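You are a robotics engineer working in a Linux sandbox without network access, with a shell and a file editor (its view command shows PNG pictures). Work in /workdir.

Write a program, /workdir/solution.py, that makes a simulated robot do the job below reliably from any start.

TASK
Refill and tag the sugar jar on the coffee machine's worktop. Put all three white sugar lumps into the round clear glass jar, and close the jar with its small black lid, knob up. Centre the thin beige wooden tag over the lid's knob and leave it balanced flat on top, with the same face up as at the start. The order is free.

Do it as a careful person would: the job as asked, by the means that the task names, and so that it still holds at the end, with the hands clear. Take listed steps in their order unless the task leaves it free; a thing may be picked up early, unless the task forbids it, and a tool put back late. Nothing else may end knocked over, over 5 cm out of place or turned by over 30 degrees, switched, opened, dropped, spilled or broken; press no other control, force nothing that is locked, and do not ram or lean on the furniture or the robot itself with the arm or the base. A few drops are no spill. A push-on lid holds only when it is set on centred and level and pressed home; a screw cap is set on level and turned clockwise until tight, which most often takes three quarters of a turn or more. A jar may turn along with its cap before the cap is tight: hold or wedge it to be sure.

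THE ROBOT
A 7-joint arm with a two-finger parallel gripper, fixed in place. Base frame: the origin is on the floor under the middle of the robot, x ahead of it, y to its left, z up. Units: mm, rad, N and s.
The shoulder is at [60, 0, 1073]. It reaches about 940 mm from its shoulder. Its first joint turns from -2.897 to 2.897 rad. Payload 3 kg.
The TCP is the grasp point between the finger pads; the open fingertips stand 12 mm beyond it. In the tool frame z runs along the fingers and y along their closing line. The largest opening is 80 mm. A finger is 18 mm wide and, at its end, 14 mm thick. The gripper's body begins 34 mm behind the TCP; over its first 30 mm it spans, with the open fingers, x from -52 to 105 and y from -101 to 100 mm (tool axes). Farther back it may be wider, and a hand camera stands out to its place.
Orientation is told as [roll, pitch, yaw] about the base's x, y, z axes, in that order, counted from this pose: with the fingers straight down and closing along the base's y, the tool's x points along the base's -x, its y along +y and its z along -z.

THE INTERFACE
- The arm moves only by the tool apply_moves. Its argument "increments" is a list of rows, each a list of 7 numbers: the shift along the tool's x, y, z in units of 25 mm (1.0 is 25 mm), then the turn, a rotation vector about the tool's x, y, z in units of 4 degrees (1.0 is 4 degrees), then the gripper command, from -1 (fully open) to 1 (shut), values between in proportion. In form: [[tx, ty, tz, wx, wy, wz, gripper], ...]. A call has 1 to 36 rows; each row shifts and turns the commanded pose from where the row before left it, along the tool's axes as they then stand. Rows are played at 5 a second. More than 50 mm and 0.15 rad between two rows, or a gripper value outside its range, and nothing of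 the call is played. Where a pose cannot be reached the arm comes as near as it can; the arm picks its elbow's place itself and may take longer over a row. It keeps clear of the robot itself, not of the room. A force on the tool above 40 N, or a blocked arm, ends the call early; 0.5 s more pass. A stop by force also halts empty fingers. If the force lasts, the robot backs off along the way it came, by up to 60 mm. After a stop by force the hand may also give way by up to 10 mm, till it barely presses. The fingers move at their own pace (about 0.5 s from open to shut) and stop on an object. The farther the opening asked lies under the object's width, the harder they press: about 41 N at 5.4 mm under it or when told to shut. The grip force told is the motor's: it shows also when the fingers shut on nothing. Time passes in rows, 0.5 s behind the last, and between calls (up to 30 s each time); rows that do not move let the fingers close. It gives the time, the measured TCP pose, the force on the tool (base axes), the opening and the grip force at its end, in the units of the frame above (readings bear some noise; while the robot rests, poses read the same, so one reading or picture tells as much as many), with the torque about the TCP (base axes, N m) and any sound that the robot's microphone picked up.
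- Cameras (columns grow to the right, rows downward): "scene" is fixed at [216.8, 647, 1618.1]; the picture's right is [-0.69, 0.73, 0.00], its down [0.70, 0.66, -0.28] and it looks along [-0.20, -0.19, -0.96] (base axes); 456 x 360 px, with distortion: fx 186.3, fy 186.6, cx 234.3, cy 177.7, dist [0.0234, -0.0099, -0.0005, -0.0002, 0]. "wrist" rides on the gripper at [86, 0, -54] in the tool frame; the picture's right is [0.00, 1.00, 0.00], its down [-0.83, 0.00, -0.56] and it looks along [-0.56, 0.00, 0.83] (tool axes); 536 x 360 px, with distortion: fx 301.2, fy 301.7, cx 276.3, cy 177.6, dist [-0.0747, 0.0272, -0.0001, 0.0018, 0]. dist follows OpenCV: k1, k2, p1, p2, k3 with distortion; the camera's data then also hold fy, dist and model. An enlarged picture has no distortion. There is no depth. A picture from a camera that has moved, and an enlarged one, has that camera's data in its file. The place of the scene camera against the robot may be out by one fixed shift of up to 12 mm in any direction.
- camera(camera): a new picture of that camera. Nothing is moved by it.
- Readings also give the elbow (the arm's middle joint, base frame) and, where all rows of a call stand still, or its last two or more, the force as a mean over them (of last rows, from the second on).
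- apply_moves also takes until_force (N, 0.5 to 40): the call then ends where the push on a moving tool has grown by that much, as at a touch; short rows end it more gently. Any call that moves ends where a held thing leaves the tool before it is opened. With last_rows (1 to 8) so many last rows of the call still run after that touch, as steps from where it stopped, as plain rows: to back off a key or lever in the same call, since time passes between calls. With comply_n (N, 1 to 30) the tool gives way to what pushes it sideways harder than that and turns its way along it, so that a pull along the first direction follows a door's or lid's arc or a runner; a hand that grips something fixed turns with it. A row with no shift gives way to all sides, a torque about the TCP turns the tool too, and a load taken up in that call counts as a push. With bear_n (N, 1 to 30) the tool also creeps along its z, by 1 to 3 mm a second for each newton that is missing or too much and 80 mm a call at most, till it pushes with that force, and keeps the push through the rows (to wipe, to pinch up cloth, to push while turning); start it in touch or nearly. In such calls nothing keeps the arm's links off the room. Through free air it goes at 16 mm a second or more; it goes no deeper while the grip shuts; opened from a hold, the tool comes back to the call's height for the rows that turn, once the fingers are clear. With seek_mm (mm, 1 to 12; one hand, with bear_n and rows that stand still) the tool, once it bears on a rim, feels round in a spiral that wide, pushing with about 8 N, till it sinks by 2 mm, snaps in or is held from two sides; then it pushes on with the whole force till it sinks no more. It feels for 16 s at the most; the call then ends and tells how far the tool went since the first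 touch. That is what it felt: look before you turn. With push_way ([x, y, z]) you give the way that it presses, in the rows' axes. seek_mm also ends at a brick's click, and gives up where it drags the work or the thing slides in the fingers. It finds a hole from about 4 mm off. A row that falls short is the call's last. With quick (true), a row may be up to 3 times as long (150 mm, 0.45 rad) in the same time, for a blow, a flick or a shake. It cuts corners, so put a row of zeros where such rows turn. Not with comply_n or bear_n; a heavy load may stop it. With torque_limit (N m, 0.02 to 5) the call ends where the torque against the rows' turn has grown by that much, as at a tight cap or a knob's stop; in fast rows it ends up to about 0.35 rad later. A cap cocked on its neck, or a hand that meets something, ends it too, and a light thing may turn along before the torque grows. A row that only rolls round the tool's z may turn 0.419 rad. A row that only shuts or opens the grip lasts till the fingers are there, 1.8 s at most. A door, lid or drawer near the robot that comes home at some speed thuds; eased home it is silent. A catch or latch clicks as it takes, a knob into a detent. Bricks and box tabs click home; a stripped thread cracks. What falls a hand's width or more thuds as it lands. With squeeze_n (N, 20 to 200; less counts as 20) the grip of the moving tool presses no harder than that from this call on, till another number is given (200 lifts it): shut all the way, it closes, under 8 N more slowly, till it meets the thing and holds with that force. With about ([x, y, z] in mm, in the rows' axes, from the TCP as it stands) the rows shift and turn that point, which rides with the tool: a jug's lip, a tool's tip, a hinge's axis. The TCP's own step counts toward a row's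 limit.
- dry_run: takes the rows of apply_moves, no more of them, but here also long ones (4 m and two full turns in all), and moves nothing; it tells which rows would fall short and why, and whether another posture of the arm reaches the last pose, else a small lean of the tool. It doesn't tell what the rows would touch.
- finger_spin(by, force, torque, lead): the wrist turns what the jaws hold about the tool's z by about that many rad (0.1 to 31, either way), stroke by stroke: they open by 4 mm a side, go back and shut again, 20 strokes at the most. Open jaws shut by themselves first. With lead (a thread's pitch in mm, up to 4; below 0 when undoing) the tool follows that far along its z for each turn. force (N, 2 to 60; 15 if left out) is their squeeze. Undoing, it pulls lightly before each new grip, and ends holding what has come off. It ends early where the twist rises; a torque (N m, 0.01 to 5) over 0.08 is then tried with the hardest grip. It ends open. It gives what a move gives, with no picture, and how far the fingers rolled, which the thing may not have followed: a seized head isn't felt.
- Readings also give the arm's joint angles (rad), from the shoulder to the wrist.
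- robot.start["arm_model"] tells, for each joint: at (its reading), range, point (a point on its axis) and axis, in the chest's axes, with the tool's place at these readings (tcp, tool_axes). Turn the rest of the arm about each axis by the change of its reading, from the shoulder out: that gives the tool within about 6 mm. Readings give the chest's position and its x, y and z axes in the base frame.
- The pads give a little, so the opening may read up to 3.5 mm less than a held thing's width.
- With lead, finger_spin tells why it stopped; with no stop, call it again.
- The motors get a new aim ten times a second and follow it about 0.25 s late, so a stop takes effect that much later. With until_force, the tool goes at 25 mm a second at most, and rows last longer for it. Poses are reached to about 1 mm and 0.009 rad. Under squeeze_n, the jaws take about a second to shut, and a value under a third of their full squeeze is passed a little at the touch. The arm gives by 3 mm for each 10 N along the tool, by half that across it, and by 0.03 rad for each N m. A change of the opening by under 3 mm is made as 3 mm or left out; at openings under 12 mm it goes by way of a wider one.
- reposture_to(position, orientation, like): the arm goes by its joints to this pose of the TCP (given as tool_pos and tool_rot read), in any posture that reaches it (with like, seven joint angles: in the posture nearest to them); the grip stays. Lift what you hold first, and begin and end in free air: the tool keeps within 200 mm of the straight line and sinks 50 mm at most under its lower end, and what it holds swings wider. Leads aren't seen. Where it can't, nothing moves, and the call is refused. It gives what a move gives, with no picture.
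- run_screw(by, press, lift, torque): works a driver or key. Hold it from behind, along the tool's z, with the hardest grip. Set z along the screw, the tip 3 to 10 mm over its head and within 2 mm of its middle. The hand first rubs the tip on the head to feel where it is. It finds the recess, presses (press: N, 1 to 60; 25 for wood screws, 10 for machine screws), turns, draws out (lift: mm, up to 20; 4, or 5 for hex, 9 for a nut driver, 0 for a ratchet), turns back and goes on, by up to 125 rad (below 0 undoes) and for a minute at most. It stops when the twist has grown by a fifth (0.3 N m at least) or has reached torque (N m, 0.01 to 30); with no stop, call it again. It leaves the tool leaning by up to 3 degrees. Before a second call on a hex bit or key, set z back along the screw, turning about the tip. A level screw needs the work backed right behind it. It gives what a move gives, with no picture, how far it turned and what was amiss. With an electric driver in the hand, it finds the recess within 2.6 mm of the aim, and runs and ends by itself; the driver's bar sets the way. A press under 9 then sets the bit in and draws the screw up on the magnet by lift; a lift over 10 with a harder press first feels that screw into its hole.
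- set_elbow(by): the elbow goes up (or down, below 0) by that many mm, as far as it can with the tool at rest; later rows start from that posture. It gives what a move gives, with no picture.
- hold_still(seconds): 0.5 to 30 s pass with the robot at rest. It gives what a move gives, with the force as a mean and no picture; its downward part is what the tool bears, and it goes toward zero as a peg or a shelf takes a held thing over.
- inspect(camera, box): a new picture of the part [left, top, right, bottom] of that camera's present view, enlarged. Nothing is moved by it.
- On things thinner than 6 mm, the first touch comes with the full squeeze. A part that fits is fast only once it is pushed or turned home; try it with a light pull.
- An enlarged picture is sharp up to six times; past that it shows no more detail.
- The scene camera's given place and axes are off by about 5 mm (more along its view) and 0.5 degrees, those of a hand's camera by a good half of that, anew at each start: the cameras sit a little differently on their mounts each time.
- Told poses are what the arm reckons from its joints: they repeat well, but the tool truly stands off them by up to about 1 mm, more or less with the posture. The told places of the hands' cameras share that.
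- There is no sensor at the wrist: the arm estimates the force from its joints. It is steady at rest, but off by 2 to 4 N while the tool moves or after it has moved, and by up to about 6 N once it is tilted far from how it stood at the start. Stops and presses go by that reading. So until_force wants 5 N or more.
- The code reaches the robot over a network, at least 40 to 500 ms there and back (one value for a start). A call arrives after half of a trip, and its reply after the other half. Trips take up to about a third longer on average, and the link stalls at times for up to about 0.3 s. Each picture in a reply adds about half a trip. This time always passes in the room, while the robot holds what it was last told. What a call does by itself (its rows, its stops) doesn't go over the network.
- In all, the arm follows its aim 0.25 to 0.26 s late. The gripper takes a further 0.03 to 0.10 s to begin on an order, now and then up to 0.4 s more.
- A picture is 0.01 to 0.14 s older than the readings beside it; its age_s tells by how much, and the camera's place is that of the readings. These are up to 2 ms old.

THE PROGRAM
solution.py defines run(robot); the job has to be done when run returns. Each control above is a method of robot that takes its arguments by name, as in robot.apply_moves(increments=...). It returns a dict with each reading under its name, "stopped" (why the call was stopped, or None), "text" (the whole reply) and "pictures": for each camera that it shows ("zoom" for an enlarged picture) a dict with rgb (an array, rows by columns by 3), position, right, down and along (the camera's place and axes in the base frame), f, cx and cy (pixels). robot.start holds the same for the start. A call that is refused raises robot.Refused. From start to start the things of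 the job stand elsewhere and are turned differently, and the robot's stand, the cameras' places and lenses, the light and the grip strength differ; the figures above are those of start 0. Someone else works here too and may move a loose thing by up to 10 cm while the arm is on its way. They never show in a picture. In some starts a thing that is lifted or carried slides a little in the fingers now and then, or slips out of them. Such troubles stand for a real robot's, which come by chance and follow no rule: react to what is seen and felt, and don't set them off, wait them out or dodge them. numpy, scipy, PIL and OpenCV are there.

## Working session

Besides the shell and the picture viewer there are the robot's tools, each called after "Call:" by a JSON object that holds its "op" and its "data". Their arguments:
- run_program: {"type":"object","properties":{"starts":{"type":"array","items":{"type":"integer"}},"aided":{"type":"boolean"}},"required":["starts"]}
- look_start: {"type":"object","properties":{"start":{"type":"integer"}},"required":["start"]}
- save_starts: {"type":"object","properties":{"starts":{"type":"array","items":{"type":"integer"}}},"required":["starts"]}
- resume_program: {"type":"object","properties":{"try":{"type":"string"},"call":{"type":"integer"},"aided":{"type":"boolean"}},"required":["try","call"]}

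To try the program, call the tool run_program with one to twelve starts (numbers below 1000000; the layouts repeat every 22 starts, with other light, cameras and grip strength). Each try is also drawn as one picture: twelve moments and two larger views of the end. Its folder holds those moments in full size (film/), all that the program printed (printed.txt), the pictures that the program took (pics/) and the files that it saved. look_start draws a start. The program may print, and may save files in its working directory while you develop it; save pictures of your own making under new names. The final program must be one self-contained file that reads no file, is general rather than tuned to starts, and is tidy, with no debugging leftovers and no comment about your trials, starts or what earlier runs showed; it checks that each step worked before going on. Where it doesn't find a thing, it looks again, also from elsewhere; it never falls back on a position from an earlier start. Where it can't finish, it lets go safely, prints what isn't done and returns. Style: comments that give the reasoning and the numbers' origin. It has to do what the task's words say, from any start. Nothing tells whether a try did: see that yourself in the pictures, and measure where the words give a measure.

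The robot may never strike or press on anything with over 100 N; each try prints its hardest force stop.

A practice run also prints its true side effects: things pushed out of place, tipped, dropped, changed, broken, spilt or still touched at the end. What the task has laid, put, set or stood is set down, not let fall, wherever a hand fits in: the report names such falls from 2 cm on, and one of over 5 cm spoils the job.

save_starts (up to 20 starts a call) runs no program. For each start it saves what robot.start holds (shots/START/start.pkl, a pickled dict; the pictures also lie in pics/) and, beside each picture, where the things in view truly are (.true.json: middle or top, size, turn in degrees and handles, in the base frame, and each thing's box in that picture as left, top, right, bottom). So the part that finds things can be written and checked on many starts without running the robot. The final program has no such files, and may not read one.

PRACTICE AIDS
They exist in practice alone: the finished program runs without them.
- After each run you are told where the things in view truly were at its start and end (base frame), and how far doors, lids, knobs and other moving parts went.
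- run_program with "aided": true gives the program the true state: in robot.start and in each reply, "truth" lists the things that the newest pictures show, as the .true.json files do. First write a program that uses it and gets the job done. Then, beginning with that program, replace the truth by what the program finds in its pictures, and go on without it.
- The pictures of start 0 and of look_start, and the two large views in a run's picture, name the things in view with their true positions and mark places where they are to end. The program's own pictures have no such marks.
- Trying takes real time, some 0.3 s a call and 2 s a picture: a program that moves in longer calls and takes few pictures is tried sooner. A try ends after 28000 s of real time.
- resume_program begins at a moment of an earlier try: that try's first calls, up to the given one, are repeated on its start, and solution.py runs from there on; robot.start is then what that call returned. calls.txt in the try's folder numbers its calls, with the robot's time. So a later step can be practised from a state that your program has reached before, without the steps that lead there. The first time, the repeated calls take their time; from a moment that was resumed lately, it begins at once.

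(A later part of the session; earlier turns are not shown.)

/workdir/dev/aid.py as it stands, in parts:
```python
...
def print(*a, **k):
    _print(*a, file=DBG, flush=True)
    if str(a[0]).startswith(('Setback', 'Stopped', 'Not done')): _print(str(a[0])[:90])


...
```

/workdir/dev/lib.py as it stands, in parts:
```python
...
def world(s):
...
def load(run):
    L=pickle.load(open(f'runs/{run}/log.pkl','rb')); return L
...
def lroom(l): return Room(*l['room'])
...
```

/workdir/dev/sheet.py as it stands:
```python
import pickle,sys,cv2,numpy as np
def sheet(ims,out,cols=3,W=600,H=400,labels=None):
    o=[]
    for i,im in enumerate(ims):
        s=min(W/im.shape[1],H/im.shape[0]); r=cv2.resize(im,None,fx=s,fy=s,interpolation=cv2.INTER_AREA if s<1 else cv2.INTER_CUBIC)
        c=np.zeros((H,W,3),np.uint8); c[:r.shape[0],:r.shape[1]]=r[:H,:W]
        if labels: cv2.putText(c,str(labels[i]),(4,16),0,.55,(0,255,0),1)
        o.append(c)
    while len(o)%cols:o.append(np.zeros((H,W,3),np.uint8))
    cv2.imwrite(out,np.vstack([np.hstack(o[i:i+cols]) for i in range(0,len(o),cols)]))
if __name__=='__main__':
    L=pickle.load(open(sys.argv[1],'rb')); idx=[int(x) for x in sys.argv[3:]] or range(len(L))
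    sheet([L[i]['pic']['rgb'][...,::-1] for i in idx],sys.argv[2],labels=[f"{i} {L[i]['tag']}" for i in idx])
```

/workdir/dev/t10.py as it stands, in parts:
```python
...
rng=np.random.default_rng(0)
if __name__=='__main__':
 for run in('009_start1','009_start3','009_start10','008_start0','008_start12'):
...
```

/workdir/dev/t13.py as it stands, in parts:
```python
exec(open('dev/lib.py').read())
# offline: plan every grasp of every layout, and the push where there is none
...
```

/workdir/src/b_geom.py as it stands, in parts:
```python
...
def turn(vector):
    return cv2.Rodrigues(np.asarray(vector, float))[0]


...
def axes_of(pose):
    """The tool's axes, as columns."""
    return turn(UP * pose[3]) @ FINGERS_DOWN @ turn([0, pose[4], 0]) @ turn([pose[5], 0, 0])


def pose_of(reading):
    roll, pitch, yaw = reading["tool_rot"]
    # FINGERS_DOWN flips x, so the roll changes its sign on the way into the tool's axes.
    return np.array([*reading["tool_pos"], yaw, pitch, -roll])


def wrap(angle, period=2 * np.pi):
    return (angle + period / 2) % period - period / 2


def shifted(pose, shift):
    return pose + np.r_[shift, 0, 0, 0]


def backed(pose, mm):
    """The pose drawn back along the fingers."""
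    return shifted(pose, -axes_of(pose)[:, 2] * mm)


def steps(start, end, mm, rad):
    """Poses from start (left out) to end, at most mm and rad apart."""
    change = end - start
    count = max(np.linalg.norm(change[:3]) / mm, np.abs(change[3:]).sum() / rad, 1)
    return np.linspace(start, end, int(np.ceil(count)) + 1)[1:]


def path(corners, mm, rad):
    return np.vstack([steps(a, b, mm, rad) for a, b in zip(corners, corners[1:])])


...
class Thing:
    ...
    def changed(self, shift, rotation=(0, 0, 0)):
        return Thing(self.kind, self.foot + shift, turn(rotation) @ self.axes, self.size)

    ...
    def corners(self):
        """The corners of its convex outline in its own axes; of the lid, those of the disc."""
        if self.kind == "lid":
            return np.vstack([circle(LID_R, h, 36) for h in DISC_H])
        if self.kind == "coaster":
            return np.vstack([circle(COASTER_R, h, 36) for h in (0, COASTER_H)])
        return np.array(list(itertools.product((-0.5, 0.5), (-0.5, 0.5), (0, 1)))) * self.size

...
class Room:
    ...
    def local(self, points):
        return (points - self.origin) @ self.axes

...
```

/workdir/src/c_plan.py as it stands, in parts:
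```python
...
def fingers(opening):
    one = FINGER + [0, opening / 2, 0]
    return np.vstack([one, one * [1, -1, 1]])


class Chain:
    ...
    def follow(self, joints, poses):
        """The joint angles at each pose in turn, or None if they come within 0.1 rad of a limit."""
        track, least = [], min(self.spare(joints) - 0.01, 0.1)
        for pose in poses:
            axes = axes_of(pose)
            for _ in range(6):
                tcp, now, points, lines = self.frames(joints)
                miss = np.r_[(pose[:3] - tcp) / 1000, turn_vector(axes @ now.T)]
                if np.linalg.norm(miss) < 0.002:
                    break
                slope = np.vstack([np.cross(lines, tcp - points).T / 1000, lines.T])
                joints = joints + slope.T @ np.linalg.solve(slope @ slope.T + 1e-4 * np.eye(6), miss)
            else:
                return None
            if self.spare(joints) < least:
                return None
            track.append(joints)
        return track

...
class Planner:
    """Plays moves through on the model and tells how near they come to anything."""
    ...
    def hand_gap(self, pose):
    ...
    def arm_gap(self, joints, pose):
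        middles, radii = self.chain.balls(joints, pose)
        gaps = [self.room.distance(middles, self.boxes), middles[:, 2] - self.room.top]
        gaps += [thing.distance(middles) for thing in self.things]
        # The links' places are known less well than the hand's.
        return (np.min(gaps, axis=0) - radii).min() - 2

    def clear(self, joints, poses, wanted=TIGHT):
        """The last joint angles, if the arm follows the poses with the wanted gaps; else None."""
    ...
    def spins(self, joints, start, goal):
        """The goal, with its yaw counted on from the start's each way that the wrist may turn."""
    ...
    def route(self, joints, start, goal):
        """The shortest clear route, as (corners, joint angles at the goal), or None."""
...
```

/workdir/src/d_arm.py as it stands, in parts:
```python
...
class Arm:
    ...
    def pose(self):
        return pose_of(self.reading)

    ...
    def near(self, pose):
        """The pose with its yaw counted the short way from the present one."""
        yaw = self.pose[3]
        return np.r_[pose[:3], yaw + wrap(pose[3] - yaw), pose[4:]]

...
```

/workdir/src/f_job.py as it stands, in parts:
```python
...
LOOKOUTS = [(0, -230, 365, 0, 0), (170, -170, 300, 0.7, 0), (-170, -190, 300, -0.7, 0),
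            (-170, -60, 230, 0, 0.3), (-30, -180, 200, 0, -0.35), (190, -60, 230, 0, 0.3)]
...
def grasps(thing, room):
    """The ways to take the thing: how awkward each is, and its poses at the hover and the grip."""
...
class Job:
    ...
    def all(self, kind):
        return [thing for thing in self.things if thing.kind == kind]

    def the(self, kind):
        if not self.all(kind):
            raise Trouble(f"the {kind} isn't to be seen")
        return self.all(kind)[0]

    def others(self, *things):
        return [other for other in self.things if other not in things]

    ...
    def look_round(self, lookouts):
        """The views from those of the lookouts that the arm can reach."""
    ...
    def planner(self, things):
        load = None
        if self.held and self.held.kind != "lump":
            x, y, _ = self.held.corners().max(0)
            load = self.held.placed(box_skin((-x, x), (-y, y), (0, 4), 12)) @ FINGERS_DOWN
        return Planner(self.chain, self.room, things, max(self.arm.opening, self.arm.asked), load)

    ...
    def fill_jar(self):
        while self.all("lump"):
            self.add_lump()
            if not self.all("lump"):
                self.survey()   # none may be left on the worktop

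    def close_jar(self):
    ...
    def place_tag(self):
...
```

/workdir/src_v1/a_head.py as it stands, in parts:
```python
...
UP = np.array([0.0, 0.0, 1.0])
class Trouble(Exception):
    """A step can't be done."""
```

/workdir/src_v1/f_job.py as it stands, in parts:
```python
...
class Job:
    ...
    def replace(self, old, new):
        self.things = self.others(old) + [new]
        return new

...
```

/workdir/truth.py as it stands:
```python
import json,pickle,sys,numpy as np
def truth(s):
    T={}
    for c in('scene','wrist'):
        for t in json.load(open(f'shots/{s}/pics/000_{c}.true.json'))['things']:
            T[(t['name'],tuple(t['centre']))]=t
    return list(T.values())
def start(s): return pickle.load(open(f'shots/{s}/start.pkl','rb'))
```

```bash
cd /workdir && cat > dev/sim.py <<'E'
# kinematic dry run of the whole job with true places instead of pictures
exec(open('dev/lib.py').read())
class R: pass
def dry(s,move=None,verbose=False):
    room,T=world(s); r=R(); r.start=start(s); j=Job(r); j.room=room; arm=j.arm; log=[]
    if move: move(room,T)
    W=list(T); j.things=list(T)
    def jump(corners):
        tr=j.chain.follow(arm.joints,path([arm.pose,*corners],20,.15))
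        if tr is None: raise Trouble('SIM joints')
        p=corners[-1]
        arm.reading=dict(arm.reading,**{'joint angles':tr[-1],'tool_pos':p[:3],'tool_rot':[-p[5],p[4],wrap(p[3])]})
    arm.sweep=lambda c,mm=0: jump(c); arm.rest=lambda: None; j.look=lambda: None
    def feel(p,force=7,mm=3):
        if force in (10,6): p=shifted(p,UP*8)
        if force==15:
            jar=j.the('jar'); d=(p-arm.pose)[:3]; j.moved=jar.changed(d*40/50); log.append(f'PUSH {room.local(j.moved.foot)[:2].round()}')
        jump([arm.near(p)]); return force in (10,6)
    arm.feel=feel
    def grip(o,**k):
        arm.asked=o; arm.reading=dict(arm.reading,gripper_width=o if o else {30:15,36:17,62:47}[round(arm.opening)])
    arm.grip=grip
    j.take_stock=lambda v: None; j.confirm=lambda t,v: (setattr(t,'score',1),t)[1]; j.mind_jar=lambda v: None; j.measure_jar=lambda v: True; j.measure_held=lambda v: None
    ap=j.approach
    def approach(c,a):
        l=ap(c,a); p=l[1]; log.append(f"{a[0].kind if a else ''}{np.degrees([wrap(p[3]-room.facing),p[4],p[5]]).round().astype(int).tolist()}".replace(' ','')); return l
    j.approach=approach
    t0=time.time(); n=len(j.look_round(LOOKOUTS)); ok=True
    try: j.fill_jar(); j.close_jar(); j.place_tag(); log.append('end h %.0f'%room.local(arm.pose[:3])[2])
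    except Trouble as e: log.append('FAIL '+str(e)); ok=False
    if verbose or not ok: print(s,n,' '.join(log),f'{time.time()-t0:.0f}s',flush=True)
    return ok,j
if __name__=='__main__':
    for s in [int(x) for x in sys.argv[1:]] or range(22): dry(s,verbose=True)
E
python3 dev/sim.py 0 1 2 3 4 5 6 7 8 9 10 > /tmp/a.txt & python3 dev/sim.py 11 12 13 14 15 16 17 18 19 20 21 > /tmp/b.txt; wait; cat /tmp/a.txt /tmp/b.txt
```

```text
0 6 lump[-17,0,0] jar[0,0,0] lump[20,-10,0] jar[0,0,0] lump[-3,0,0] jar[0,0,0] lid[0,0,0] jar[0,0,0] tag[30,0,0] jar[0,0,0] end h 365 8s
1 6 lump[-133,-10,0] jar[0,0,0] lump[30,10,6] jar[0,0,0] lump[15,0,0] jar[0,0,0] lid[0,0,0] FAIL the hand finds no room 11s
2 6 lump[-9,-10,0] jar[0,0,0] lump[45,0,0] jar[0,0,0] lump[-121,40,0] jar[0,0,0] lid[0,0,0] jar[0,0,0] tag[-82,0,0] jar[0,0,0] end h 365 18s
3 6 lump[-1,0,0] jar[0,0,0] lump[-18,0,0] jar[0,0,0] lump[29,0,0] jar[0,0,0] lid[0,0,0] jar[0,0,0] tag[-45,0,0] jar[0,0,0] end h 365 5s
4 5 lump[-85,-10,0] jar[0,0,0] lump[-19,0,0] jar[0,0,0] lump[33,-10,0] jar[0,0,0] lid[0,0,0] jar[0,0,0] tag[-73,0,0] jar[0,0,0] end h 365 6s
5 5 lump[-16,-20,-6] jar[0,0,0] lump[-36,0,0] jar[0,0,0] lump[-37,0,0] jar[0,0,0] lid[0,0,0] jar[0,0,0] tag[89,0,0] jar[0,0,0] end h 365 5s
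6 5 lump[-36,0,0] jar[-68,0,0] lump[5,0,0] jar[-45,0,0] FAIL the hand finds no room at the lump 5s
7 5 lump[-118,30,0] jar[-22,0,0] lump[-41,-10,0] jar[0,0,0] lump[41,-10,0] jar[0,0,0] lid[0,0,0] jar[0,0,0] tag[71,0,0] jar[0,0,0] end h 365 6s
8 6 lump[-46,0,0] FAIL the hand finds no room 1s
9 5 lump[24,0,0] FAIL the hand finds no room 2s
10 5 lump[117,10,0] jar[0,0,0] lump[-143,10,0] jar[0,0,0] lump[23,0,0] jar[0,0,0] lid[0,0,0] jar[0,0,0] tag[80,0,0] jar[0,0,0] end h 365 5s
11 6 lump[-12,-10,0] jar[0,0,0] lump[89,20,6] jar[0,0,0] lump[-32,0,0] jar[0,0,0] lid[0,0,0] jar[0,0,0] tag[43,0,0] jar[0,0,0] end h 365 14s
12 6 lump[-76,-10,0] jar[0,0,0] lump[-58,-10,0] jar[0,0,0] lump[8,0,0] jar[0,0,0] lid[0,0,0] jar[0,0,0] FAIL the hand finds no room at the tag 6s
13 6 lump[-12,-10,0] jar[0,0,0] lump[4,0,0] jar[0,0,0] lump[77,-20,0] jar[0,0,0] lid[0,0,0] jar[0,0,0] tag[72,0,0] jar[0,0,0] end h 365 6s
14 6 lump[54,-20,0] jar[0,0,0] lump[38,0,0] jar[0,0,0] lump[6,0,0] jar[0,0,0] lid[0,0,0] jar[0,0,0] tag[-61,0,0] jar[0,0,0] end h 365 5s
15 5 lump[15,-20,-6] jar[-22,0,0] lump[50,0,0] jar[-22,0,0] lump[-28,0,0] jar[-22,0,0] lid[0,0,0] jar[-22,0,0] tag[-4,0,0] jar[-22,0,0] end h 365 6s
16 6 lump[-41,0,0] jar[0,0,0] lump[-90,0,0] jar[0,0,0] lump[-33,0,0] jar[0,0,0] lid[0,0,0] jar[0,0,0] tag[-10,0,0] jar[0,0,0] end h 365 5s
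17 6 lump[-69,0,0] jar[0,0,0] lump[-2,0,0] jar[0,0,0] lump[-16,0,0] jar[0,0,0] lid[0,0,0] jar[0,0,0] tag[-9,-9,0] jar[0,-9,0] end h 365 5s
18 6 lump[81,0,0] jar[0,0,0] lump[74,0,0] jar[0,0,0] lump[-31,0,0] jar[0,0,0] lid[0,0,0] jar[0,0,0] FAIL the hand finds no room at the tag 4s
19 6 lump[12,0,0] jar[0,0,0] lump[-4,0,0] jar[0,0,0] lump[-1,0,0] jar[0,0,0] lid[0,0,0] jar[0,0,0] tag[-52,-9,0] jar[0,-9,0] end h 365 5s
20 6 lump[107,0,0] jar[0,0,0] lump[-44,0,0] jar[0,0,0] lump[3,0,0] jar[0,0,0] lid[0,0,0] jar[0,0,0] tag[-62,0,0] jar[0,0,0] end h 365 5s
21 6 lump[-34,0,0] jar[0,0,0] lump[54,-20,0] jar[0,0,0] lump[4,0,0] jar[0,0,0] lid[0,0,0] jar[0,0,0] FAIL the hand finds no room at the tag 6s
```

```bash
cd /workdir && cat > dev/t14.py <<'E'
__name__='x'; exec(open('dev/sim.py').read())
_plan=Job.plan
def plan(self,choices,things,aims):
    out=_plan(self,choices,things,aims)
    if out is None and len(choices)<20:
        close=self.planner([t for t in things if t not in aims]); arm=self.arm; room=self.room
        print('at',room.local(arm.pose[:3]),np.degrees(wrap(arm.pose[3]-room.facing)),arm.joints, 'gap',self.planner(things).hand_gap(arm.pose),self.planner(things).arm_gap(arm.joints,arm.pose))
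        for c,line in choices:
            P=np.vstack([line[0],path(line,15,1)]); g=min(close.hand_gap(p) for p in P); s=f'{np.degrees([wrap(line[1][3]-room.facing),line[1][4]]).round()} hand {g:.0f}'
            for end in close.spins(arm.joints,arm.pose,line[0]):
                d=self.chain.follow(arm.joints,steps(arm.pose,end,60,.4))
                if d is None: s+=' nodirect'; continue
                tr=self.chain.follow(d[-1],P); s+=' noline' if tr is None else f' arm {close.arm_gap(tr[0],P[0]):.0f} {close.arm_gap(tr[-1],P[-1]):.0f} route {self.planner(things).route(arm.joints,arm.pose,line[0]) is not None}'
            if g>-8: print('  ',s)
    return out
Job.plan=plan
for s in sys.argv[1:]: dry(int(s),verbose=True)
E
python3 dev/t14.py 1 8 9 12 18 21 6 2>&1 | cut -c1-170
```

```text
at [260.  -0. 135.] 0.0 [ 2.61 -0.75 -1.72  1.78 -0.77  1.32  0.29] gap 87.0 67.71059724833928
   [-180.    0.] hand 53 nodirect
   [-158.    0.] hand 39 nodirect
   [-135.    0.] hand 38 nodirect
   [-112.    0.] hand 49 nodirect
   [-90.   0.] hand 85 nodirect
   [-68.   0.] hand 89 nodirect nodirect
   [-45.   0.] hand 90 nodirect
   [-22.   0.] hand 79 nodirect
   [0. 0.] hand 52 nodirect nodirect
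   [22.  0.] hand 38 nodirect
   [45.  0.] hand 41 nodirect
   [67.  0.] hand 47 nodirect
   [90.  0.] hand 63 nodirect
   [113.   0.] hand 39 nodirect
   [135.   0.] hand 36 nodirect
   [157.   0.] hand 58 nodirect
1 6 lump[-133,-10,0] jar[0,0,0] lump[30,10,6] jar[0,0,0] lump[15,0,0] jar[0,0,0] lid[0,0,0] FAIL the hand finds no room 10s
at [-111.94 -128.69  135.  ] -45.999999999999986 [ 1.42 -0.04 -0.02  2.18 -0.    1.01  1.42] gap 78.05726928668852 84.88416988312815
   [-135.    0.] hand -2 arm 22 -5 route False
   [-112.    0.] hand 24 nodirect nodirect
   [-90.   0.] hand 36 nodirect
   [-68.   0.] hand 34 arm 27 3 route True
   [-45.   0.] hand 12 arm 26 3 route True
   [45.  0.] hand -3 arm 25 1 route False
   [67.  0.] hand 0 arm 25 0 route False
   [135.   0.] hand 3 arm 24 -2 route False
8 6 lump[-46,0,0] FAIL the hand finds no room 2s
at [   8.98 -160.51  135.  ] 23.999999999999982 [ 0.72  0.04  0.22  2.08 -0.01  1.03 -0.26] gap 84.16771040718875 101.51225631742517
   [-180.    0.] hand 73 nodirect
   [-158.    0.] hand 75 nodirect
   [-135.    0.] hand 88 nodirect
   [-112.    0.] hand 114 nodirect nodirect
   [-90.   0.] hand 117 nodirect
   [-68.   0.] hand 117 nodirect
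   [-45.   0.] hand 93 nodirect
   [-22.   0.] hand 75 nodirect
   [0. 0.] hand 78 nodirect
   [22.  0.] hand 75 nodirect
   [45.  0.] hand 87 nodirect
   [67.  0.] hand 77 nodirect
   [90.  0.] hand 73 nodirect
   [113.   0.] hand 75 nodirect
   [135.   0.] hand 93 nodirect
   [157.   0.] hand 76 nodirect
9 5 lump[24,0,0] FAIL the hand finds no room 2s
at [-208.81 -140.71  161.  ] 0.0 [ 0.24  0.34  1.19  1.86 -0.34  1.17  0.76] gap 36.65567616684258 137.00003343586013
   [141.  -9.] hand -5 arm 53 41 route False
   [-39.   9.] hand -5 arm 47 38 route False
12 6 lump[-76,-10,0] jar[0,0,0] lump[-58,-10,0] jar[0,0,0] lump[8,0,0] jar[0,0,0] lid[0,0,0] jar[0,0,0] FAIL the hand finds no room at the tag 6s
at [-192.55  -79.2   161.  ] 0.0 [ 1.34  0.29 -0.1   1.67  0.03  1.18  0.44] gap 36.65567616684258 110.59517151115173
   [-93.  -9.] hand -7 arm 40 40 route False
   [-93.   9.] hand 2 arm 50 49 route True
   [87.  0.] hand -2 arm 42 42 route False
   [87. -9.] hand 0 arm 50 49 route False
   [87.  9.] hand -4 arm 40 40 route False
18 6 lump[81,0,0] jar[0,0,0] lump[74,0,0] jar[0,0,0] lump[-31,0,0] jar[0,0,0] lid[0,0,0] jar[0,0,0] FAIL the hand finds no room at the tag 5s
at [-181.23    7.07  161.  ] 0.0 [ 0.43  0.6   1.02  1.51 -0.52  1.32  0.71] gap 13.234631460405637 42.21668601701674
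21 6 lump[-34,0,0] jar[0,0,0] lump[54,-20,0] jar[0,0,0] lump[4,0,0] jar[0,0,0] lid[0,0,0] jar[0,0,0] FAIL the hand finds no room at the tag 6s
at [-172.75  100.41  143.  ] -45.0 [ 0.53  0.55  0.18  1.33 -0.1   1.27  0.72] gap 14.532575313102456 30.999950600478087
at [-172.75  100.41  143.  ] -45.0 [ 0.53  0.55  0.18  1.33 -0.1   1.27  0.72] gap 14.532575313102456 30.999950600478087
at [-172.75  100.41  143.  ] -45.0 [ 0.53  0.55  0.18  1.33 -0.1   1.27  0.72] gap 14.532575313102456 30.999950600478087
at [-172.75  100.41  143.  ] -45.0 [ 0.53  0.55  0.18  1.33 -0.1   1.27  0.72] gap 14.532575313102456 30.999950600478087
at [-172.75  100.41  143.  ] -45.0 [ 0.53  0.55  0.18  1.33 -0.1   1.27  0.72] gap 14.532575313102456 30.999950600478087
at [-172.75  100.41  143.  ] -45.0 [ 0.53  0.55  0.18  1.33 -0.1   1.27  0.72] gap 14.532575313102456 30.999950600478087
at [-172.75  100.41  143.  ] -45.0 [ 0.53  0.55  0.18  1.33 -0.1   1.27  0.72] gap 14.532575313102456 30.999950600478087
at [-172.75  100.41  143.  ] -45.0 [ 0.53  0.55  0.18  1.33 -0.1   1.27  0.72] gap 14.532575313102456 30.999950600478087
at [-172.75  100.41  143.  ] -45.0 [ 0.53  0.55  0.18  1.33 -0.1   1.27  0.72] gap 14.532575313102456 30.999950600478087
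at [-172.75  100.41  143.  ] -45.0 [ 0.53  0.55  0.18  1.33 -0.1   1.27  0.72] gap 14.532575313102456 30.999950600478087
   [-163.   32.] hand 1 nodirect
at [-172.75  100.41  143.  ] -45.0 [ 0.53  0.55  0.18  1.33 -0.1   1.27  0.72] gap 14.532575313102456 30.999950600478087
at [-172.75  100.41  143.  ] -45.0 [ 0.53  0.55  0.18  1.33 -0.1   1.27  0.72] gap 14.532575313102456 30.999950600478087
   [-178.   32.] hand 25 nodirect
at [-172.75  100.41  143.  ] -45.0 [ 0.53  0.55  0.18  1.33 -0.1   1.27  0.72] gap 14.532575313102456 30.999950600478087
   [ 2. 32.] hand 9 nodirect
6 5 lump[-36,0,0] jar[-68,0,0] lump[5,0,0] jar[-45,0,0] FAIL the hand finds no room at the lump 6s
```

```bash
cd /workdir && python3 - <<'E'
exec(open('dev/lib.py').read())
for run in ('009_start1','009_start10','008_start12'):
    L=load(run); room=lroom(L[-1]); last=None
    print(run)
    for i,l in enumerate(L[:34]):
        q=np.array(l['rd']['joint angles']); p=pose_of(l['rd'])
        if last is None or np.abs(q-last).max()>.35: print(i,room.local(p[:3]).round(),np.degrees([wrap(p[3]-room.facing),p[4]]).round(),q,l['rd']['elbow'][2])
        last=q
print(start(1)['arm_model']['range'])
for s in range(40): 
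    room,T=world(s); print(s,room.local(np.array([60,0,915.]))[:2].round(),end='; ')
E
sed -n 1,40p truth.py
```

```text
009_start1
0 [  -2. -230.  365.] [-1. -0.] [ 1.26 -0.46 -0.08  2.   -0.03  1.6   0.42] 1393.1
1 [ 170. -171.  299.] [39.  0.] [ 1.3  -0.44 -0.46  2.1  -0.2   1.44 -0.57] 1389.9
2 [-171. -186.  299.] [-41.   0.] [ 1.33 -0.12  0.09  1.83  0.01  1.42  1.35] 1396.0
3 [-166.  -60.  229.] [-0. 17.] [1.21 0.44 0.06 1.24 0.11 1.74 0.48] 1323.9
4 [ -26. -178.  199.] [  0. -20.] [ 1.2  -0.45 -0.    2.52 -0.2   0.76  0.53] 1392.9
5 [193. -57. 229.] [ 0. 17.] [ 1.    0.19 -0.33  1.61  0.02  1.66 -0.12] 1368.9
6 [-290.  -19.  136.] [-132.  -10.] [ 1.5   0.83 -0.15  0.84  0.07  1.64 -3.38] 1225.2
8 [-179.  -81.  143.] [ 0. -0.] [ 2.03  0.29 -0.76  1.81  0.22  1.12  0.4 ] 1359.0
10 [-163.   37.  137.] [-49.   0.] [ 1.74  0.77 -0.81  1.17  0.49  1.49  1.07] 1260.1
12 [-179.  -82.  143.] [-0. -0.] [ 2.05  0.29 -0.78  1.82  0.23  1.12  0.4 ] 1358.9
14 [   8. -104.  135.] [15.  0.] [ 1.95 -0.09 -0.89  2.19 -0.08  1.01  0.06] 1392.0
16 [-180.  -81.  143.] [-0. -0.] [ 2.08  0.3  -0.81  1.82  0.24  1.12  0.39] 1357.9
18 [  -0. -230.  365.] [-0.  0.] [ 2.05 -0.61 -0.61  1.98 -0.34  1.68  0.7 ] 1371.1
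19 [ 170. -170.  300.] [40.  0.] [ 2.1  -0.86 -0.92  2.05 -0.65  1.68 -0.17] 1318.0
20 [-170. -192.  300.] [-40.  -0.] [ 2.13 -0.17 -0.64  1.85 -0.1   1.43  1.42] 1396.0
21 [260.  -1. 139.] [30. -0.] [ 1.54  0.42 -1.08  1.81  0.41  1.16 -0.98] 1346.0
23 [-179.  -82.  162.] [ 0. -0.] [ 2.15  0.31 -0.9   1.78  0.26  1.18  0.38] 1358.9
009_start10
0 [ 296. -294.  385.] [-26. -17.] [ 0.31 -0.47  0.02  2.05  0.01  1.26 -0.01] 1392.1
1 [   1. -226.  365.] [-1.  0.] [ 0.54 -0.21  0.38  1.75  0.08  1.59  0.14] 1397.9
2 [ 171. -166.  300.] [40.  0.] [ 0.45 -0.05  0.18  1.76  0.01  1.44 -0.83] 1393.0
3 [-169. -183.  300.] [-41.   0.] [ 0.73  0.1   0.55  1.59 -0.05  1.47  1.22] 1381.1
4 [ -29. -179.  200.] [ -0. -20.] [ 0.66 -0.22  0.36  2.29 -0.01  0.71  0.25] 1398.0
5 [191. -60. 231.] [-0. 17.] [ 0.54  0.6   0.18  0.98 -0.13  1.86 -0.09] 1289.0
6 [-74. -83. 134.] [117.  10.] [ 0.78  0.32  0.35  1.73 -0.32  1.11 -1.57] 1348.9
8 [-174.  -96.  143.] [23. -0.] [ 0.93  0.39  0.32  1.58 -0.13  1.18  0.1 ] 1335.0
10 [-212.   30.  133.] [-152.   10.] [ 0.81  0.91  0.71  0.96 -0.56  1.26 -3.04] 1218.9
12 [-174.  -96.  143.] [-0.  0.] [ 1.    0.39  0.24  1.59 -0.09  1.18  0.47] 1336.1
14 [  42. -123.  135.] [23.  0.] [ 0.7   0.14  0.18  1.95 -0.03  1.05 -0.29] 1374.8
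16 [-173.  -95.  144.] [0. 0.] [ 1.    0.39  0.23  1.58 -0.09  1.19  0.46] 1334.9
18 [  -0. -231.  364.] [-0. -0.] [ 0.81 -0.22  0.14  1.78  0.04  1.58  0.18] 1398.8
19 [ 170. -169.  300.] [40. -0.] [ 0.71 -0.06 -0.06  1.77 -0.    1.43 -0.84] 1394.0
20 [-170. -190.  300.] [-40.   0.] [ 0.94  0.07  0.33  1.62 -0.02  1.46  1.19] 1383.0
21 [259.   2. 142.] [ 0. -0.] [ 0.58  0.6  -0.03  1.24  0.02  1.3  -0.24] 1286.9
23 [-175.  -96.  162.] [0. 0.] [ 1.04  0.38  0.18  1.55 -0.07  1.23  0.46] 1337.0
25 [-175.  -90.  128.] [-0. 13.] [ 1.03  0.58  0.2   1.29 -0.01  1.5   0.42] 1294.0
30 [ 208. -144.  138.] [80.  1.] [ 0.55  0.1   0.04  2.   -0.01  1.05 -1.59] 1380.1
32 [   1. -230.  366.] [-0. -0.] [ 0.68 -0.22  0.25  1.77  0.05  1.58  0.15] 1398.9
33 [ 169. -170.  300.] [40. -0.] [ 0.59 -0.06  0.05  1.77  0.01  1.43 -0.84] 1394.1
008_start12
0 [ 402. -314.  343.] [-42. -17.] [ 0.04 -0.49  0.01  2.17  0.    1.16 -0.  ] 1391.0
2 [ 358. -299.  343.] [  4. -17.] [ 0.27 -0.51 -0.16  2.16  0.13  1.25 -0.76] 1389.2
3 [  -3. -231.  367.] [-1. -0.] [ 0.41 -0.41  0.46  1.91  0.18  1.61  0.07] 1392.1
4 [ 168. -172.  300.] [39.  0.] [ 0.4  -0.23  0.21  1.95  0.05  1.42 -0.87] 1398.8
5 [-172. -189.  300.] [-41.  -0.] [ 0.48 -0.1   0.78  1.78  0.07  1.43  1.18] 1392.9
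6 [-170.  -60.  230.] [-0. 17.] [ 0.72  0.67  0.75  1.03 -0.27  1.84  0.59] 1283.0
7 [ -30. -180.  200.] [ -0. -20.] [ 0.38 -0.45  0.65  2.44  0.26  0.74  0.08] 1386.1
8 [190. -61. 230.] [-0. 17.] [ 0.25  0.39  0.5   1.36 -0.19  1.74 -0.04] 1337.9
9 [ 115. -162.  135.] [8. 0.] [ 0.2  -0.15  0.54  2.27  0.09  1.   -0.25] 1395.9
11 [-208. -142.  143.] [1. 0.] [ 0.5   0.25  0.89  1.89 -0.22  1.11  0.67] 1366.0
13 [-141.  -11.  135.] [-76.  -0.] [ 0.71  0.52  0.54  1.48 -0.27  1.23  1.83] 1313.0
15 [-209. -143.  145.] [-0.  0.] [ 0.5   0.24  0.88  1.89 -0.21  1.1   0.68] 1367.0
17 [-156.   24.  130.] [-58. -20.] [ 0.88  0.62  0.47  1.33 -0.65  1.28  1.71] 1286.9
19 [-209. -143.  145.] [-0. -0.] [ 0.49  0.24  0.89  1.9  -0.21  1.1   0.68] 1368.0
21 [260.   1. 140.] [ 0. -0.] [ 0.1   0.46  0.54  1.54 -0.25  1.2  -0.1 ] 1324.0
23 [-209. -142.  158.] [-0. -0.] [ 0.47  0.24  0.91  1.87 -0.21  1.13  0.68] 1368.2
24 [-209. -143.  260.] [0. 6.] [ 0.5   0.26  0.92  1.56 -0.15  1.5   0.65] 1364.9
25 [-209. -143.  156.] [ 0. -0.] [ 0.49  0.23  0.89  1.87 -0.2   1.13  0.67] 1369.1
26 [-208. -142.  260.] [-0.  6.] [ 0.52  0.26  0.9   1.55 -0.14  1.5   0.65] 1365.0
27 [-209. -142.  156.] [-0.  0.] [ 0.51  0.23  0.87  1.87 -0.19  1.13  0.67] 1368.0
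28 [-209. -144.  260.] [-0.  5.] [ 0.5   0.26  0.93  1.57 -0.15  1.49  0.65] 1365.9
29 [-209. -143.  155.] [-0.  0.] [ 0.48  0.24  0.9   1.87 -0.2   1.13  0.68] 1368.0
30 [-209. -142.  261.] [-0.  6.] [ 0.52  0.26  0.9   1.56 -0.15  1.5   0.65] 1365.0
31 [-209. -143.  156.] [-0.  0.] [ 0.51  0.23  0.88  1.87 -0.19  1.14  0.67] 1368.0
32 [-209. -143.  260.] [-0.  6.] [ 0.49  0.26  0.94  1.57 -0.15  1.49  0.65] 1365.1
[[-2.86234, 2.86234], [-1.72788, 1.72788], [-2.86234, 2.86234], [0.10472, 3.03687], [-2.86234, 2.86234], [-0.57596, 3.12414], [-3.64774, 2.07694]]
0 [  92. -607.]; 1 [ 142. -607.]; 2 [  -0. -590.]; 3 [  42. -658.]; 4 [  92. -708.]; 5 [  92. -708.]; 6 [-258. -608.]; 7 [ 143. -707.]; 8 [ 193. -558.]; 9 [  92. -708.]; 10 [  92. -708.]; 11 [  92. -657.]; 12 [  92. -657.]; 13 [ 143. -658.]; 14 [ 142. -607.]; 15 [  92. -708.]; 16 [  42. -707.]; 17 [  92. -657.]; 18 [  93. -658.]; 19 [  93. -658.]; 20 [ 143. -658.]; 21 [  92. -607.]; 22 [  92. -607.]; 23 [ 142. -607.]; 24 [  -0. -590.]; 25 [  42. -658.]; 26 [  92. -708.]; 27 [  92. -708.]; 28 [-258. -608.]; 29 [ 143. -707.]; 30 [ 193. -558.]; 31 [  92. -708.]; 32 [  92. -708.]; 33 [  92. -657.]; 34 [  92. -657.]; 35 [ 143. -658.]; 36 [ 142. -607.]; 37 [  92. -708.]; 38 [  42. -707.]; 39 [  92. -657.]; import json,pickle,sys,numpy as np
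def truth(s):
    T={}
    for c in('scene','wrist'):
        for t in json.load(open(f'shots/{s}/pics/000_{c}.true.json'))['things']:
            T[(t['name'],tuple(t['centre']))]=t
    return list(T.values())
def start(s): return pickle.load(open(f'shots/{s}/start.pkl','rb'))
```

```bash
cd /workdir && cat > dev/t15.py <<'E'
__name__='x'; exec(open('dev/sim.py').read())
ok,j=dry(6); room=j.room; jar=j.the('jar'); arm=j.arm; P=j.planner([])
lump=j.all('lump')[0]
for deg in range(60,300,15):
    bearing=room.yaw+np.radians(deg); way=turn(UP*bearing)[:,0]; moved=jar.changed(way*40)
    st=np.r_[jar.foot+UP*30-way*72,bearing+np.pi,.55,0]; line=[backed(st,120),st,shifted(st,way*50)]
    s=f'{deg} hand {[round(P.hand_gap(p)) for p in line]}'
    for end in P.spins(arm.joints,arm.pose,line[0]):
        S=steps(arm.pose,end,20,.1); q=arm.joints
        for k,p in enumerate(S):
            t=j.chain.follow(q,[p])
            if t is None: break
            q=t[0]
        s+=f' {k+1}/{len(S)} {q}'
    g=j.plan(grasps(lump,room),j.others(jar)+[moved],[lump])
    print(s,'grasp',g and np.degrees([wrap(g[1][-1][3]-room.facing),*g[1][-1][4:]]).round())
E
python3 dev/t15.py | cut -c1-200
```

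```text
6 5 lump[-36,0,0] jar[-68,0,0] lump[5,0,0] jar[-45,0,0] FAIL the hand finds no room at the lump 7s
60 hand [113, 39, 39] 40/40 [ 0.27  0.    0.5   2.28 -0.63  0.44 -2.12] grasp None
75 hand [76, 39, 34] 43/43 [ 0.23 -0.05  0.46  2.39 -0.26  0.26 -2.74] grasp None
90 hand [41, 26, 25] 45/45 [ 0.18 -0.04  0.47  2.39  0.16  0.26 -3.33] grasp None
105 hand [10, 25, 25] 45/48 [ 0.01  0.02  0.58  2.3   0.14  0.33 -3.37] grasp None
120 hand [-17, 5, 15] 24/24 [0.41 0.08 0.07 2.15 0.69 0.64 1.81] 46/51 [-0.18  0.1   0.73  2.21  0.13  0.39 -3.5 ] grasp None
135 hand [-40, 5, 5] 22/22 [0.33 0.21 0.07 1.94 0.66 0.87 1.57] grasp None
150 hand [-39, -7, -12] 19/19 [0.27 0.38 0.09 1.68 0.58 1.11 1.4 ] grasp None
165 hand [-40, -33, -16] 16/16 [0.24 0.59 0.13 1.32 0.48 1.35 1.27] grasp None
180 hand [-60, -44, 6] 14/14 [0.27 0.96 0.19 0.69 0.35 1.71 1.19] grasp None
195 hand [-62, -28, 6] 6/11 [0.47 0.92 0.17 0.7  0.05 1.71 0.82] grasp None
210 hand [-62, -30, -2] 4/9 [ 0.51  0.87  0.17  0.77 -0.01  1.64  0.72] grasp None
225 hand [-60, -52, -17] 3/7 [ 0.52  0.87  0.18  0.78 -0.04  1.63  0.65] 3/7 [ 0.52  0.87  0.18  0.78 -0.04  1.63  0.65] grasp None
240 hand [-62, -61, -34] 3/9 [ 0.53  0.8   0.19  0.9  -0.07  1.55  0.62] grasp None
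255 hand [-40, -27, -14] 4/11 [ 0.56  0.94  0.2   0.64 -0.08  1.69  0.54] grasp None
270 hand [5, 10, 10] 4/14 [ 0.55  0.81  0.21  0.88 -0.09  1.56  0.54] grasp None
285 hand [37, 32, 19] 5/16 [ 0.57  0.88  0.22  0.76 -0.11  1.64  0.46] grasp None
```

```bash
cd /workdir && cat > dev/t16.py <<'E'
__name__='x'; exec(open('dev/sim.py').read())
ok,j=dry(6); room=j.room; jar=j.the('jar'); arm=j.arm; P=j.planner([])
lump=j.all('lump')[0]; print(np.degrees(lump.yaw-room.yaw))
j.look_round([(-170,-150,200,0,0)])
good=[]
for c,line in grasps(lump,room):
    poses=np.vstack([line[0],path(line,15,1)])
    if min(P.hand_gap(p) for p in poses)<6: continue
    for end in P.spins(arm.joints,arm.pose,line[0]):
        t=j.chain.follow(arm.joints,steps(arm.pose,end,40,.3))
        if t and P.clear(t[-1],poses) is not None: good.append((c,line,poses,t[-1])); break
print(len(good),[np.degrees([wrap(g[1][1][3]-room.facing),*g[1][1][4:]]).round().astype(int).tolist() for g in sorted(good,key=lambda g:g[0])][:40])
for deg in range(60,300,15):
    way=turn(UP*(room.yaw+np.radians(deg)))[:,0]; s=str(deg)
    for d in (30,40,48,60,80,100,130):
        Q=j.planner([jar.changed(way*d)])
        s+=f' {d}:{max(min(Q.hand_gap(p) for p in g[2][::2]) for g in good):.0f}'
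    print(s)
E
python3 dev/t16.py | cut -c1-800
```

```text
6 5 lump[-36,0,0] jar[-68,0,0] lump[5,0,0] jar[-45,0,0] FAIL the hand finds no room at the lump 6s
-90.0
11 [[-90, -20, 0], [-79, -20, 0], [-90, -20, -6], [-90, -20, 6], [101, 40, 0], [-79, -20, -6], [-79, -20, 6], [-101, -20, -6], [90, 40, 6], [-67, -20, 6], [101, 40, 6]]
60 30:-26 40:-27 48:-26 60:-28 80:-34 100:-36 130:-22
75 30:-23 40:-20 48:-21 60:-17 80:-16 100:-17 130:-15
90 30:-17 40:-18 48:-14 60:-13 80:-3 100:1 130:8
105 30:-16 40:-13 48:-12 60:-4 80:3 100:8 130:17
120 30:-17 40:-7 48:-2 60:1 80:7 100:17 130:17
135 30:-15 40:-9 48:-6 60:4 80:11 100:16 130:17
150 30:-20 40:-12 48:-6 60:3 80:10 100:11 130:17
165 30:-25 40:-20 48:-15 60:-8 80:4 100:11 130:17
180 30:-31 40:-28 48:-25 60:-16 80:-1 100:10 130:17
195 30:-37 40:-33 48:-30 60:-22 80:-8 100:7 130:17
210 30:-32 40:-28 48:-23 60:-15 80:-3 100:9 130:17
225 30:-29 40:-20 48:-14 60:-5 80:8 100:12 130:17
240 30:-25 40:-16 48:-9 60:-1 80:12 100:17 130:17
255 30:-21 40:-16 48:-10 60:-1 80:4 100:11 130:17
270 30:-23 40:-16 48:-13 60:-13 80:-1 100:3 130:8
285 30:-24 40:-20 48:-21 60:-15 80:-10 100:-7 130:-3
```

```bash
cd /workdir && cat dev/ex4.py | cut -c1-220; cat runs/007_start10/printed.txt | cut -c1-250 | tail -30; ls runs/007_start10
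```

```text
def run(robot):
    a=Arm(robot)
    def things(): return robot.camera(camera='scene')['truth']
    T=things()
    g=lambda n:[t for t in T if t['name']==n]
    lid=g('sugar jar lid')[0]; jar=g('sugar lump jar')[0]
    th=np.radians(lid['yaw']); U=np.array([np.cos(th),np.sin(th),0]);V=np.array([-np.sin(th),np.cos(th),0]);O=np.array(lid['centre'][:2]+[0.])
    P=lambda u,v,z:O+(u-260)*U+v*V+[0,0,z]
    Y=th+np.pi/2
    at=lambda t,z:np.array(t['centre'][:2]+[z])
    def show(): print([(t['name'],t['centre'],t['yaw'],t['tilt']) for t in things() if 'size' in t and 'sugar' in t['name']])
    def settle(tag):
        for k in range(2):
            p0,R0_=pose(a.last); pic=a.shot(tag); a.last=robot.hold_still(seconds=.5); p,R=pose(a.last)
            print('settle',tag,np.round(p-p0,2),np.round(Rot.from_matrix(R@R0_.T).as_rotvec(),4),'cam',np.round(R.T@(pic['position']-p),2),np.round(R.T@pic['along'],4),np.round(R.T@pic['right'],4))
    a.go(P(0,-230,1280),down(Y)); settle('v1')
    a.go(P(170,-170,1215),down(Y+.7)); settle('v2')
    a.go(P(-170,-190,1215),down(Y-.7)); settle('v3')
    a.go(P(-100,-220,1300),down(Y,-1.2)); settle('c1')
    a.go(P(200,-220,1300),down(Y+.3,-1.2)); settle('c2')
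    a.go(P(0,-220,1150),down(Y))
    lump=min(g('sugar lump'),key=lambda t:t['centre'][1])
    near=lambda y,per:Y+(y-Y+per/2)%per-per/2
    R=down(near(np.radians(lump['yaw']),np.pi/2))
    a.grip(30); a.go(at(lump,1000),R); a.go(at(lump,931),R,step=15); a.grip(0,6,squeeze_n=20); a.go(at(lump,1050),R); R=down(Y)
    a.go(at(jar,1050),R); a.go(at(jar,1001),R,step=15); a.grip(21); a.go(at(jar,1050),R)
    a.go(at(jar,1050)+86*V,R); a.shot('in1')
    a.go(at(jar,1050)+60*V,down(Y,.4)); a.shot('in2');
    a.go(at(jar,1060),R); a.grip(80); a.go(at(jar,1030),R); a.shot('j0')
    r=a.go(at(jar,1005),R,step=2,until_force=5); p,_=pose(r); a.go(p+[0,0,3],R); a.grip(0,8,squeeze_n=200); a.shot('j1'); show()
    p,_=pose(a.last); a.go(p+[0,0,12],R,step=6); print(robot.hold_still(seconds=1)['text']); show()
    a.go(p+[0,0,12]+30*U-30*V,R,step=15); a.shot('j2'); show()
    r=a.go(p+[0,0,-8]+30*U-30*V,R,step=2,until_force=6); a.grip(80); show(); a.go(p+[0,0,60]+30*U-30*V,R); a.shot('j3'); show()
    a.save()
gripper_width: 0.0
gripper_force: 22.5
joint angles: [1.674, 0.461, -0.567, 1.628, 0.272, 1.129, 0.25]
elbow: [82.9, 206.1, 1324.9]
joints allow a turn about the tool's z of: [2.094, -4.014]
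chest position: [-0.2, 0.1, 1073.0]
chest axes: [[1.0, 0.0, 0.0], [0.0, 1.0, 0.0], [0.0, 0.0, 1.0]]
stopped in row 2: the held thing left the tool; the commanded pose is now the measured one
go [ 303.5  622.3 1029.3] err [-0.9  0.3 -1.9] [0.0049 0.0021 0.0016] F [-0.5, -0.8, -0.2] q [1.674, 0.461, -0.567, 1.628, 0.272, 1.129, 0.25] []
time_s: 68.8
tool_pos: [302.7, 622.7, 1027.4]
tool_rot: [0.005, -0.002, 0.787]
ft_force: [-0.6, -0.8, -0.1]
mean force: [-0.5, -0.76, -0.17]
ft_torque: [0.15, 0.02, 0.02]
gripper_width: 0.0
gripper_force: 22.6
joint angles: [1.674, 0.461, -0.567, 1.628, 0.272, 1.129, 0.248]
elbow: [82.9, 206.1, 1324.9]
chest position: [-0.2, 0.1, 1073.0]
chest axes: [[1.0, 0.0, 0.0], [0.0, 1.0, 0.0], [0.0, 0.0, 1.0]]
heard: crash, thud
[('sugar lump', [373.0, 758.0, 921.0], 82.0, 0), ('sugar lump jar', [85309.0, -73701.0, -60045.0], -81.0, 161), ('sugar lump', [405.0, 552.0, 921.0], -29.0, 0), ('sugar lump', [-112.0, 1061.0, 6.0], -165.0, 0)]
go [ 303.5  579.9 1029.3] err [-0.3 -0.6 -0.2] [0.0007 0.0035 0.0016] F [1.0, -1.2, -0.3] q [1.702, 0.326, -0.588, 1.806, 0.208, 1.07, 0.251] []
[('sugar lump', [373.0, 758.0, 921.0], 82.0, 0), ('sugar lump jar', [85309.0, -73701.0, -60045.0], -81.0, 161), ('sugar lump', [405.0, 552.0, 921.0], -29.0, 0)]
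go [ 303.5  579.9 1009.3] err [1.  0.8 0. ] [-0.0028  0.0028  0.0016] F [1.2, -0.9, 0.0] q [1.689, 0.354, -0.574, 1.82, 0.222, 1.033, 0.243] []
grip 80 80.0 0.0 None
[('sugar lump', [373.0, 758.0, 921.0], 82.0, 0), ('sugar lump jar', [85309.0, -73701.0, -60045.0], -81.0, 161), ('sugar lump', [405.0, 552.0, 921.0], -29.0, 0)]
go [ 303.5  579.9 1077.3] err [-0.6  0.   0.4] [-0.0014  0.0014 -0.0074] F [-0.1, -0.9, -0.5] q [1.688, 0.281, -0.574, 1.733, 0.164, 1.178, 0.29] []
[('sugar lump', [373.0, 758.0, 921.0], 82.0, 0), ('sugar lump jar', [85309.0, -73701.0, -60045.0], -81.0, 161), ('sugar lump', [405.0, 552.0, 921.0], -29.0, 0)]
calls.txt
film
film.png
log.pkl
pics
printed.txt
solution.py
```

```bash
cd /workdir && cat > dev/t17.py <<'E'
__name__='x'; exec(open('dev/sim.py').read())
ok,j=dry(6); room=j.room; jar=j.the('jar'); arm=j.arm
lump=j.all('lump')[0]
j.look_round([(-170,-150,200,0,0)])
good=[]
for off in (0,-30,30):
  P=Planner(j.chain,room,[],30 if off==0 else 80)
  for yaw in lump.yaw+np.array([k*np.pi/2+o for k in range(4) for o in (0,-.2,.2,-.4,.4)]):
    for pitch in np.arange(-.7,.71,.05):
      for roll in ((0,-.1,.1) if off==0 else (0,)):
        pose=backed(np.r_[lump.foot+UP*6,yaw,pitch,roll],8); pose[2]=lump.foot[2]+3-(fingers(30)@axes_of(pose).T)[:,2].min()
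        pose=shifted(pose,axes_of(pose)[:,1]*off); g=P.hand_gap(pose)
        if g<3: continue
        for end in P.spins(arm.joints,arm.pose,pose):
            t=j.chain.follow(arm.joints,steps(arm.pose,end,60,.4))
            if t:
                a=P.arm_gap(t[-1],pose)
                if a>3: good.append((off,pose,min(a,g))); break
print(len(good))
for deg in (0,60,75,90,105,120,135):
    way=turn(UP*(room.yaw+np.radians(deg)))[:,0]
    for d in ((0,) if deg==0 else (47,60)):
        r=[(min(g,Planner(j.chain,room,[jar.changed(way*d)],30 if off==0 else 80).hand_gap(p)),off,np.degrees([wrap(p[3]-room.facing),*p[4:]]).round().astype(int).tolist()) for off,p,g in good]
        r.sort(reverse=True); print(deg,d,[(round(a),b,c) for a,b,c in r[:3]], 'centred',[(round(a),c) for a,b,c in r if b==0][:1])
E
python3 dev/t17.py | cut -c1-300
```

```text
6 5 lump[-36,0,0] jar[-68,0,0] lump[5,0,0] jar[-45,0,0] FAIL the hand finds no room at the lump 5s
178
0 0 [(-26, 0, [-67, -29, -6]), (-27, 0, [-67, -26, -6]), (-27, 0, [-67, -23, -6])] centred [(-26, [-67, -29, -6])]
60 47 [(-21, 30, [79, 14, 0]), (-21, -30, [-101, -14, 0]), (-23, 0, [-90, -11, -6])] centred [(-23, [-90, -11, -6])]
60 60 [(-24, 30, [79, 14, 0]), (-25, -30, [-101, -14, 0]), (-26, 0, [79, 17, 6])] centred [(-26, [79, 17, 6])]
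75 47 [(-14, 30, [79, 14, 0]), (-14, -30, [-101, -14, 0]), (-15, 0, [-90, -14, -6])] centred [(-15, [-90, -14, -6])]
75 60 [(-13, 30, [79, 14, 0]), (-14, -30, [-101, -14, 0]), (-16, 0, [-90, -11, -6])] centred [(-16, [-90, -11, -6])]
90 47 [(-4, 30, [79, 14, 0]), (-5, -30, [-90, -11, 0]), (-7, 30, [79, 17, 0])] centred [(-13, [-79, -14, -6])]
90 60 [(0, -30, [-101, -14, 0]), (0, 30, [79, 14, 0]), (-2, 0, [-90, -11, -6])] centred [(-2, [-90, -11, -6])]
105 47 [(5, -30, [-90, -11, 0]), (1, -30, [-90, -14, 0]), (-2, 30, [79, 14, 0])] centred [(-4, [-79, -14, -6])]
105 60 [(7, -30, [-90, -11, 0]), (7, 30, [79, 17, 0]), (5, 30, [79, 14, 0])] centred [(-2, [90, 20, 6])]
120 47 [(7, 30, [90, 17, 0]), (3, 30, [90, 20, 0]), (3, -30, [-90, -11, 0])] centred [(-1, [-79, -17, -6])]
120 60 [(14, -30, [-90, -14, 0]), (12, -30, [-90, -17, 0]), (9, 30, [90, 20, 0])] centred [(8, [-79, -14, -6])]
135 47 [(8, 30, [90, 20, 0]), (7, 30, [90, 17, 0]), (5, 30, [90, 23, 0])] centred [(4, [101, 20, 6])]
135 60 [(15, 30, [90, 23, 0]), (14, 30, [90, 20, 0]), (11, 30, [90, 26, 0])] centred [(9, [101, 23, 6])]
```

```bash
cd /workdir && grep -v "^settle" runs/007_start10/printed.txt | cut -c1-230 | tail -42 | head -18; tail -22 runs/007_start10/calls.txt | cut -c1-160; python3 - <<'E'
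import pickle,sys,cv2
sys.path.insert(0,'dev')
from sheet import sheet
L=pickle.load(open('runs/007_start10/log.pkl','rb'))
I=[l for l in L if l['tag'] in('j0','j1','j2','in1','in2','j3')]
sheet([l['pic']['rgb'][...,::-1] for l in I],'/tmp/s.png',labels=[l['tag'] for l in I],W=536,H=360)
E
```

```text
chest position: [-0.2, 0.1, 1073.0]
chest axes: [[1.0, 0.0, 0.0], [0.0, 1.0, 0.0], [0.0, 0.0, 1.0]]
stopped in row 11: the force on the tool changed by as much as was asked; the commanded pose now lies on the row's line, as far along as the tool got
go [ 303.  622. 1005.] err [-0.1  0.3  6.8] [-0.0071 -0.0028 -0.0054] F [2.0, -1.3, 1.0] q [1.677, 0.482, -0.572, 1.637, 0.278, 1.11, 0.251] []
go [ 302.9  622.3 1014.8] err [-0.1  0.2  0.6] [-0.0007  0.0049  0.0036] F [1.2, -0.6, 0.5] q [1.674, 0.476, -0.567, 1.637, 0.283, 1.114, 0.239] []
grip 0 5.4 42.1 None
[('sugar lump', [373.0, 758.0, 921.0], 82.0, 0), ('sugar lump jar', [280.0, 647.0, 963.0], -176.0, 1), ('sugar lump', [405.0, 552.0, 921.0], -29.0, 0), ('sugar lump', [265.0, 659.0, 928.0], 36.0, 1), ('sugar jar lid', [679.0, 382.
STOP time_s: 67.1
tool_pos: [302.6, 622.6, 1027.4]
tool_rot: [0.005, -0.002, 0.787]
ft_force: [-0.5, -0.8, -0.2]
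ft_torque: [0.15, 0.05, 0.04]
gripper_width: 0.0
gripper_force: 22.5
joint angles: [1.674, 0.461, -0.567, 1.628, 0.272, 1.129, 0.25]
elbow: [82.9, 206.1, 1324.9]
joints allow a turn about the tool's z of: [2.094, -4.014]
chest position: [-0.2, 0.1, 1073.0]
40 52.7 s camera
41 54.8 s apply_moves
42 56.6 s apply_moves
43 57.6 s apply_moves
44 57.9 s camera
45 61.0 s apply_moves
46 62.0 s apply_moves
47 65.0 s apply_moves
48 65.3 s camera
49 65.7 s camera
50 67.1 s apply_moves
51 68.8 s hold_still
52 69.1 s camera
53 70.6 s apply_moves
54 70.9 s camera
55 71.3 s camera
56 74.2 s apply_moves
57 76.0 s apply_moves
58 76.2 s camera
59 77.5 s apply_moves
60 77.8 s camera
61 78.2 s camera
```

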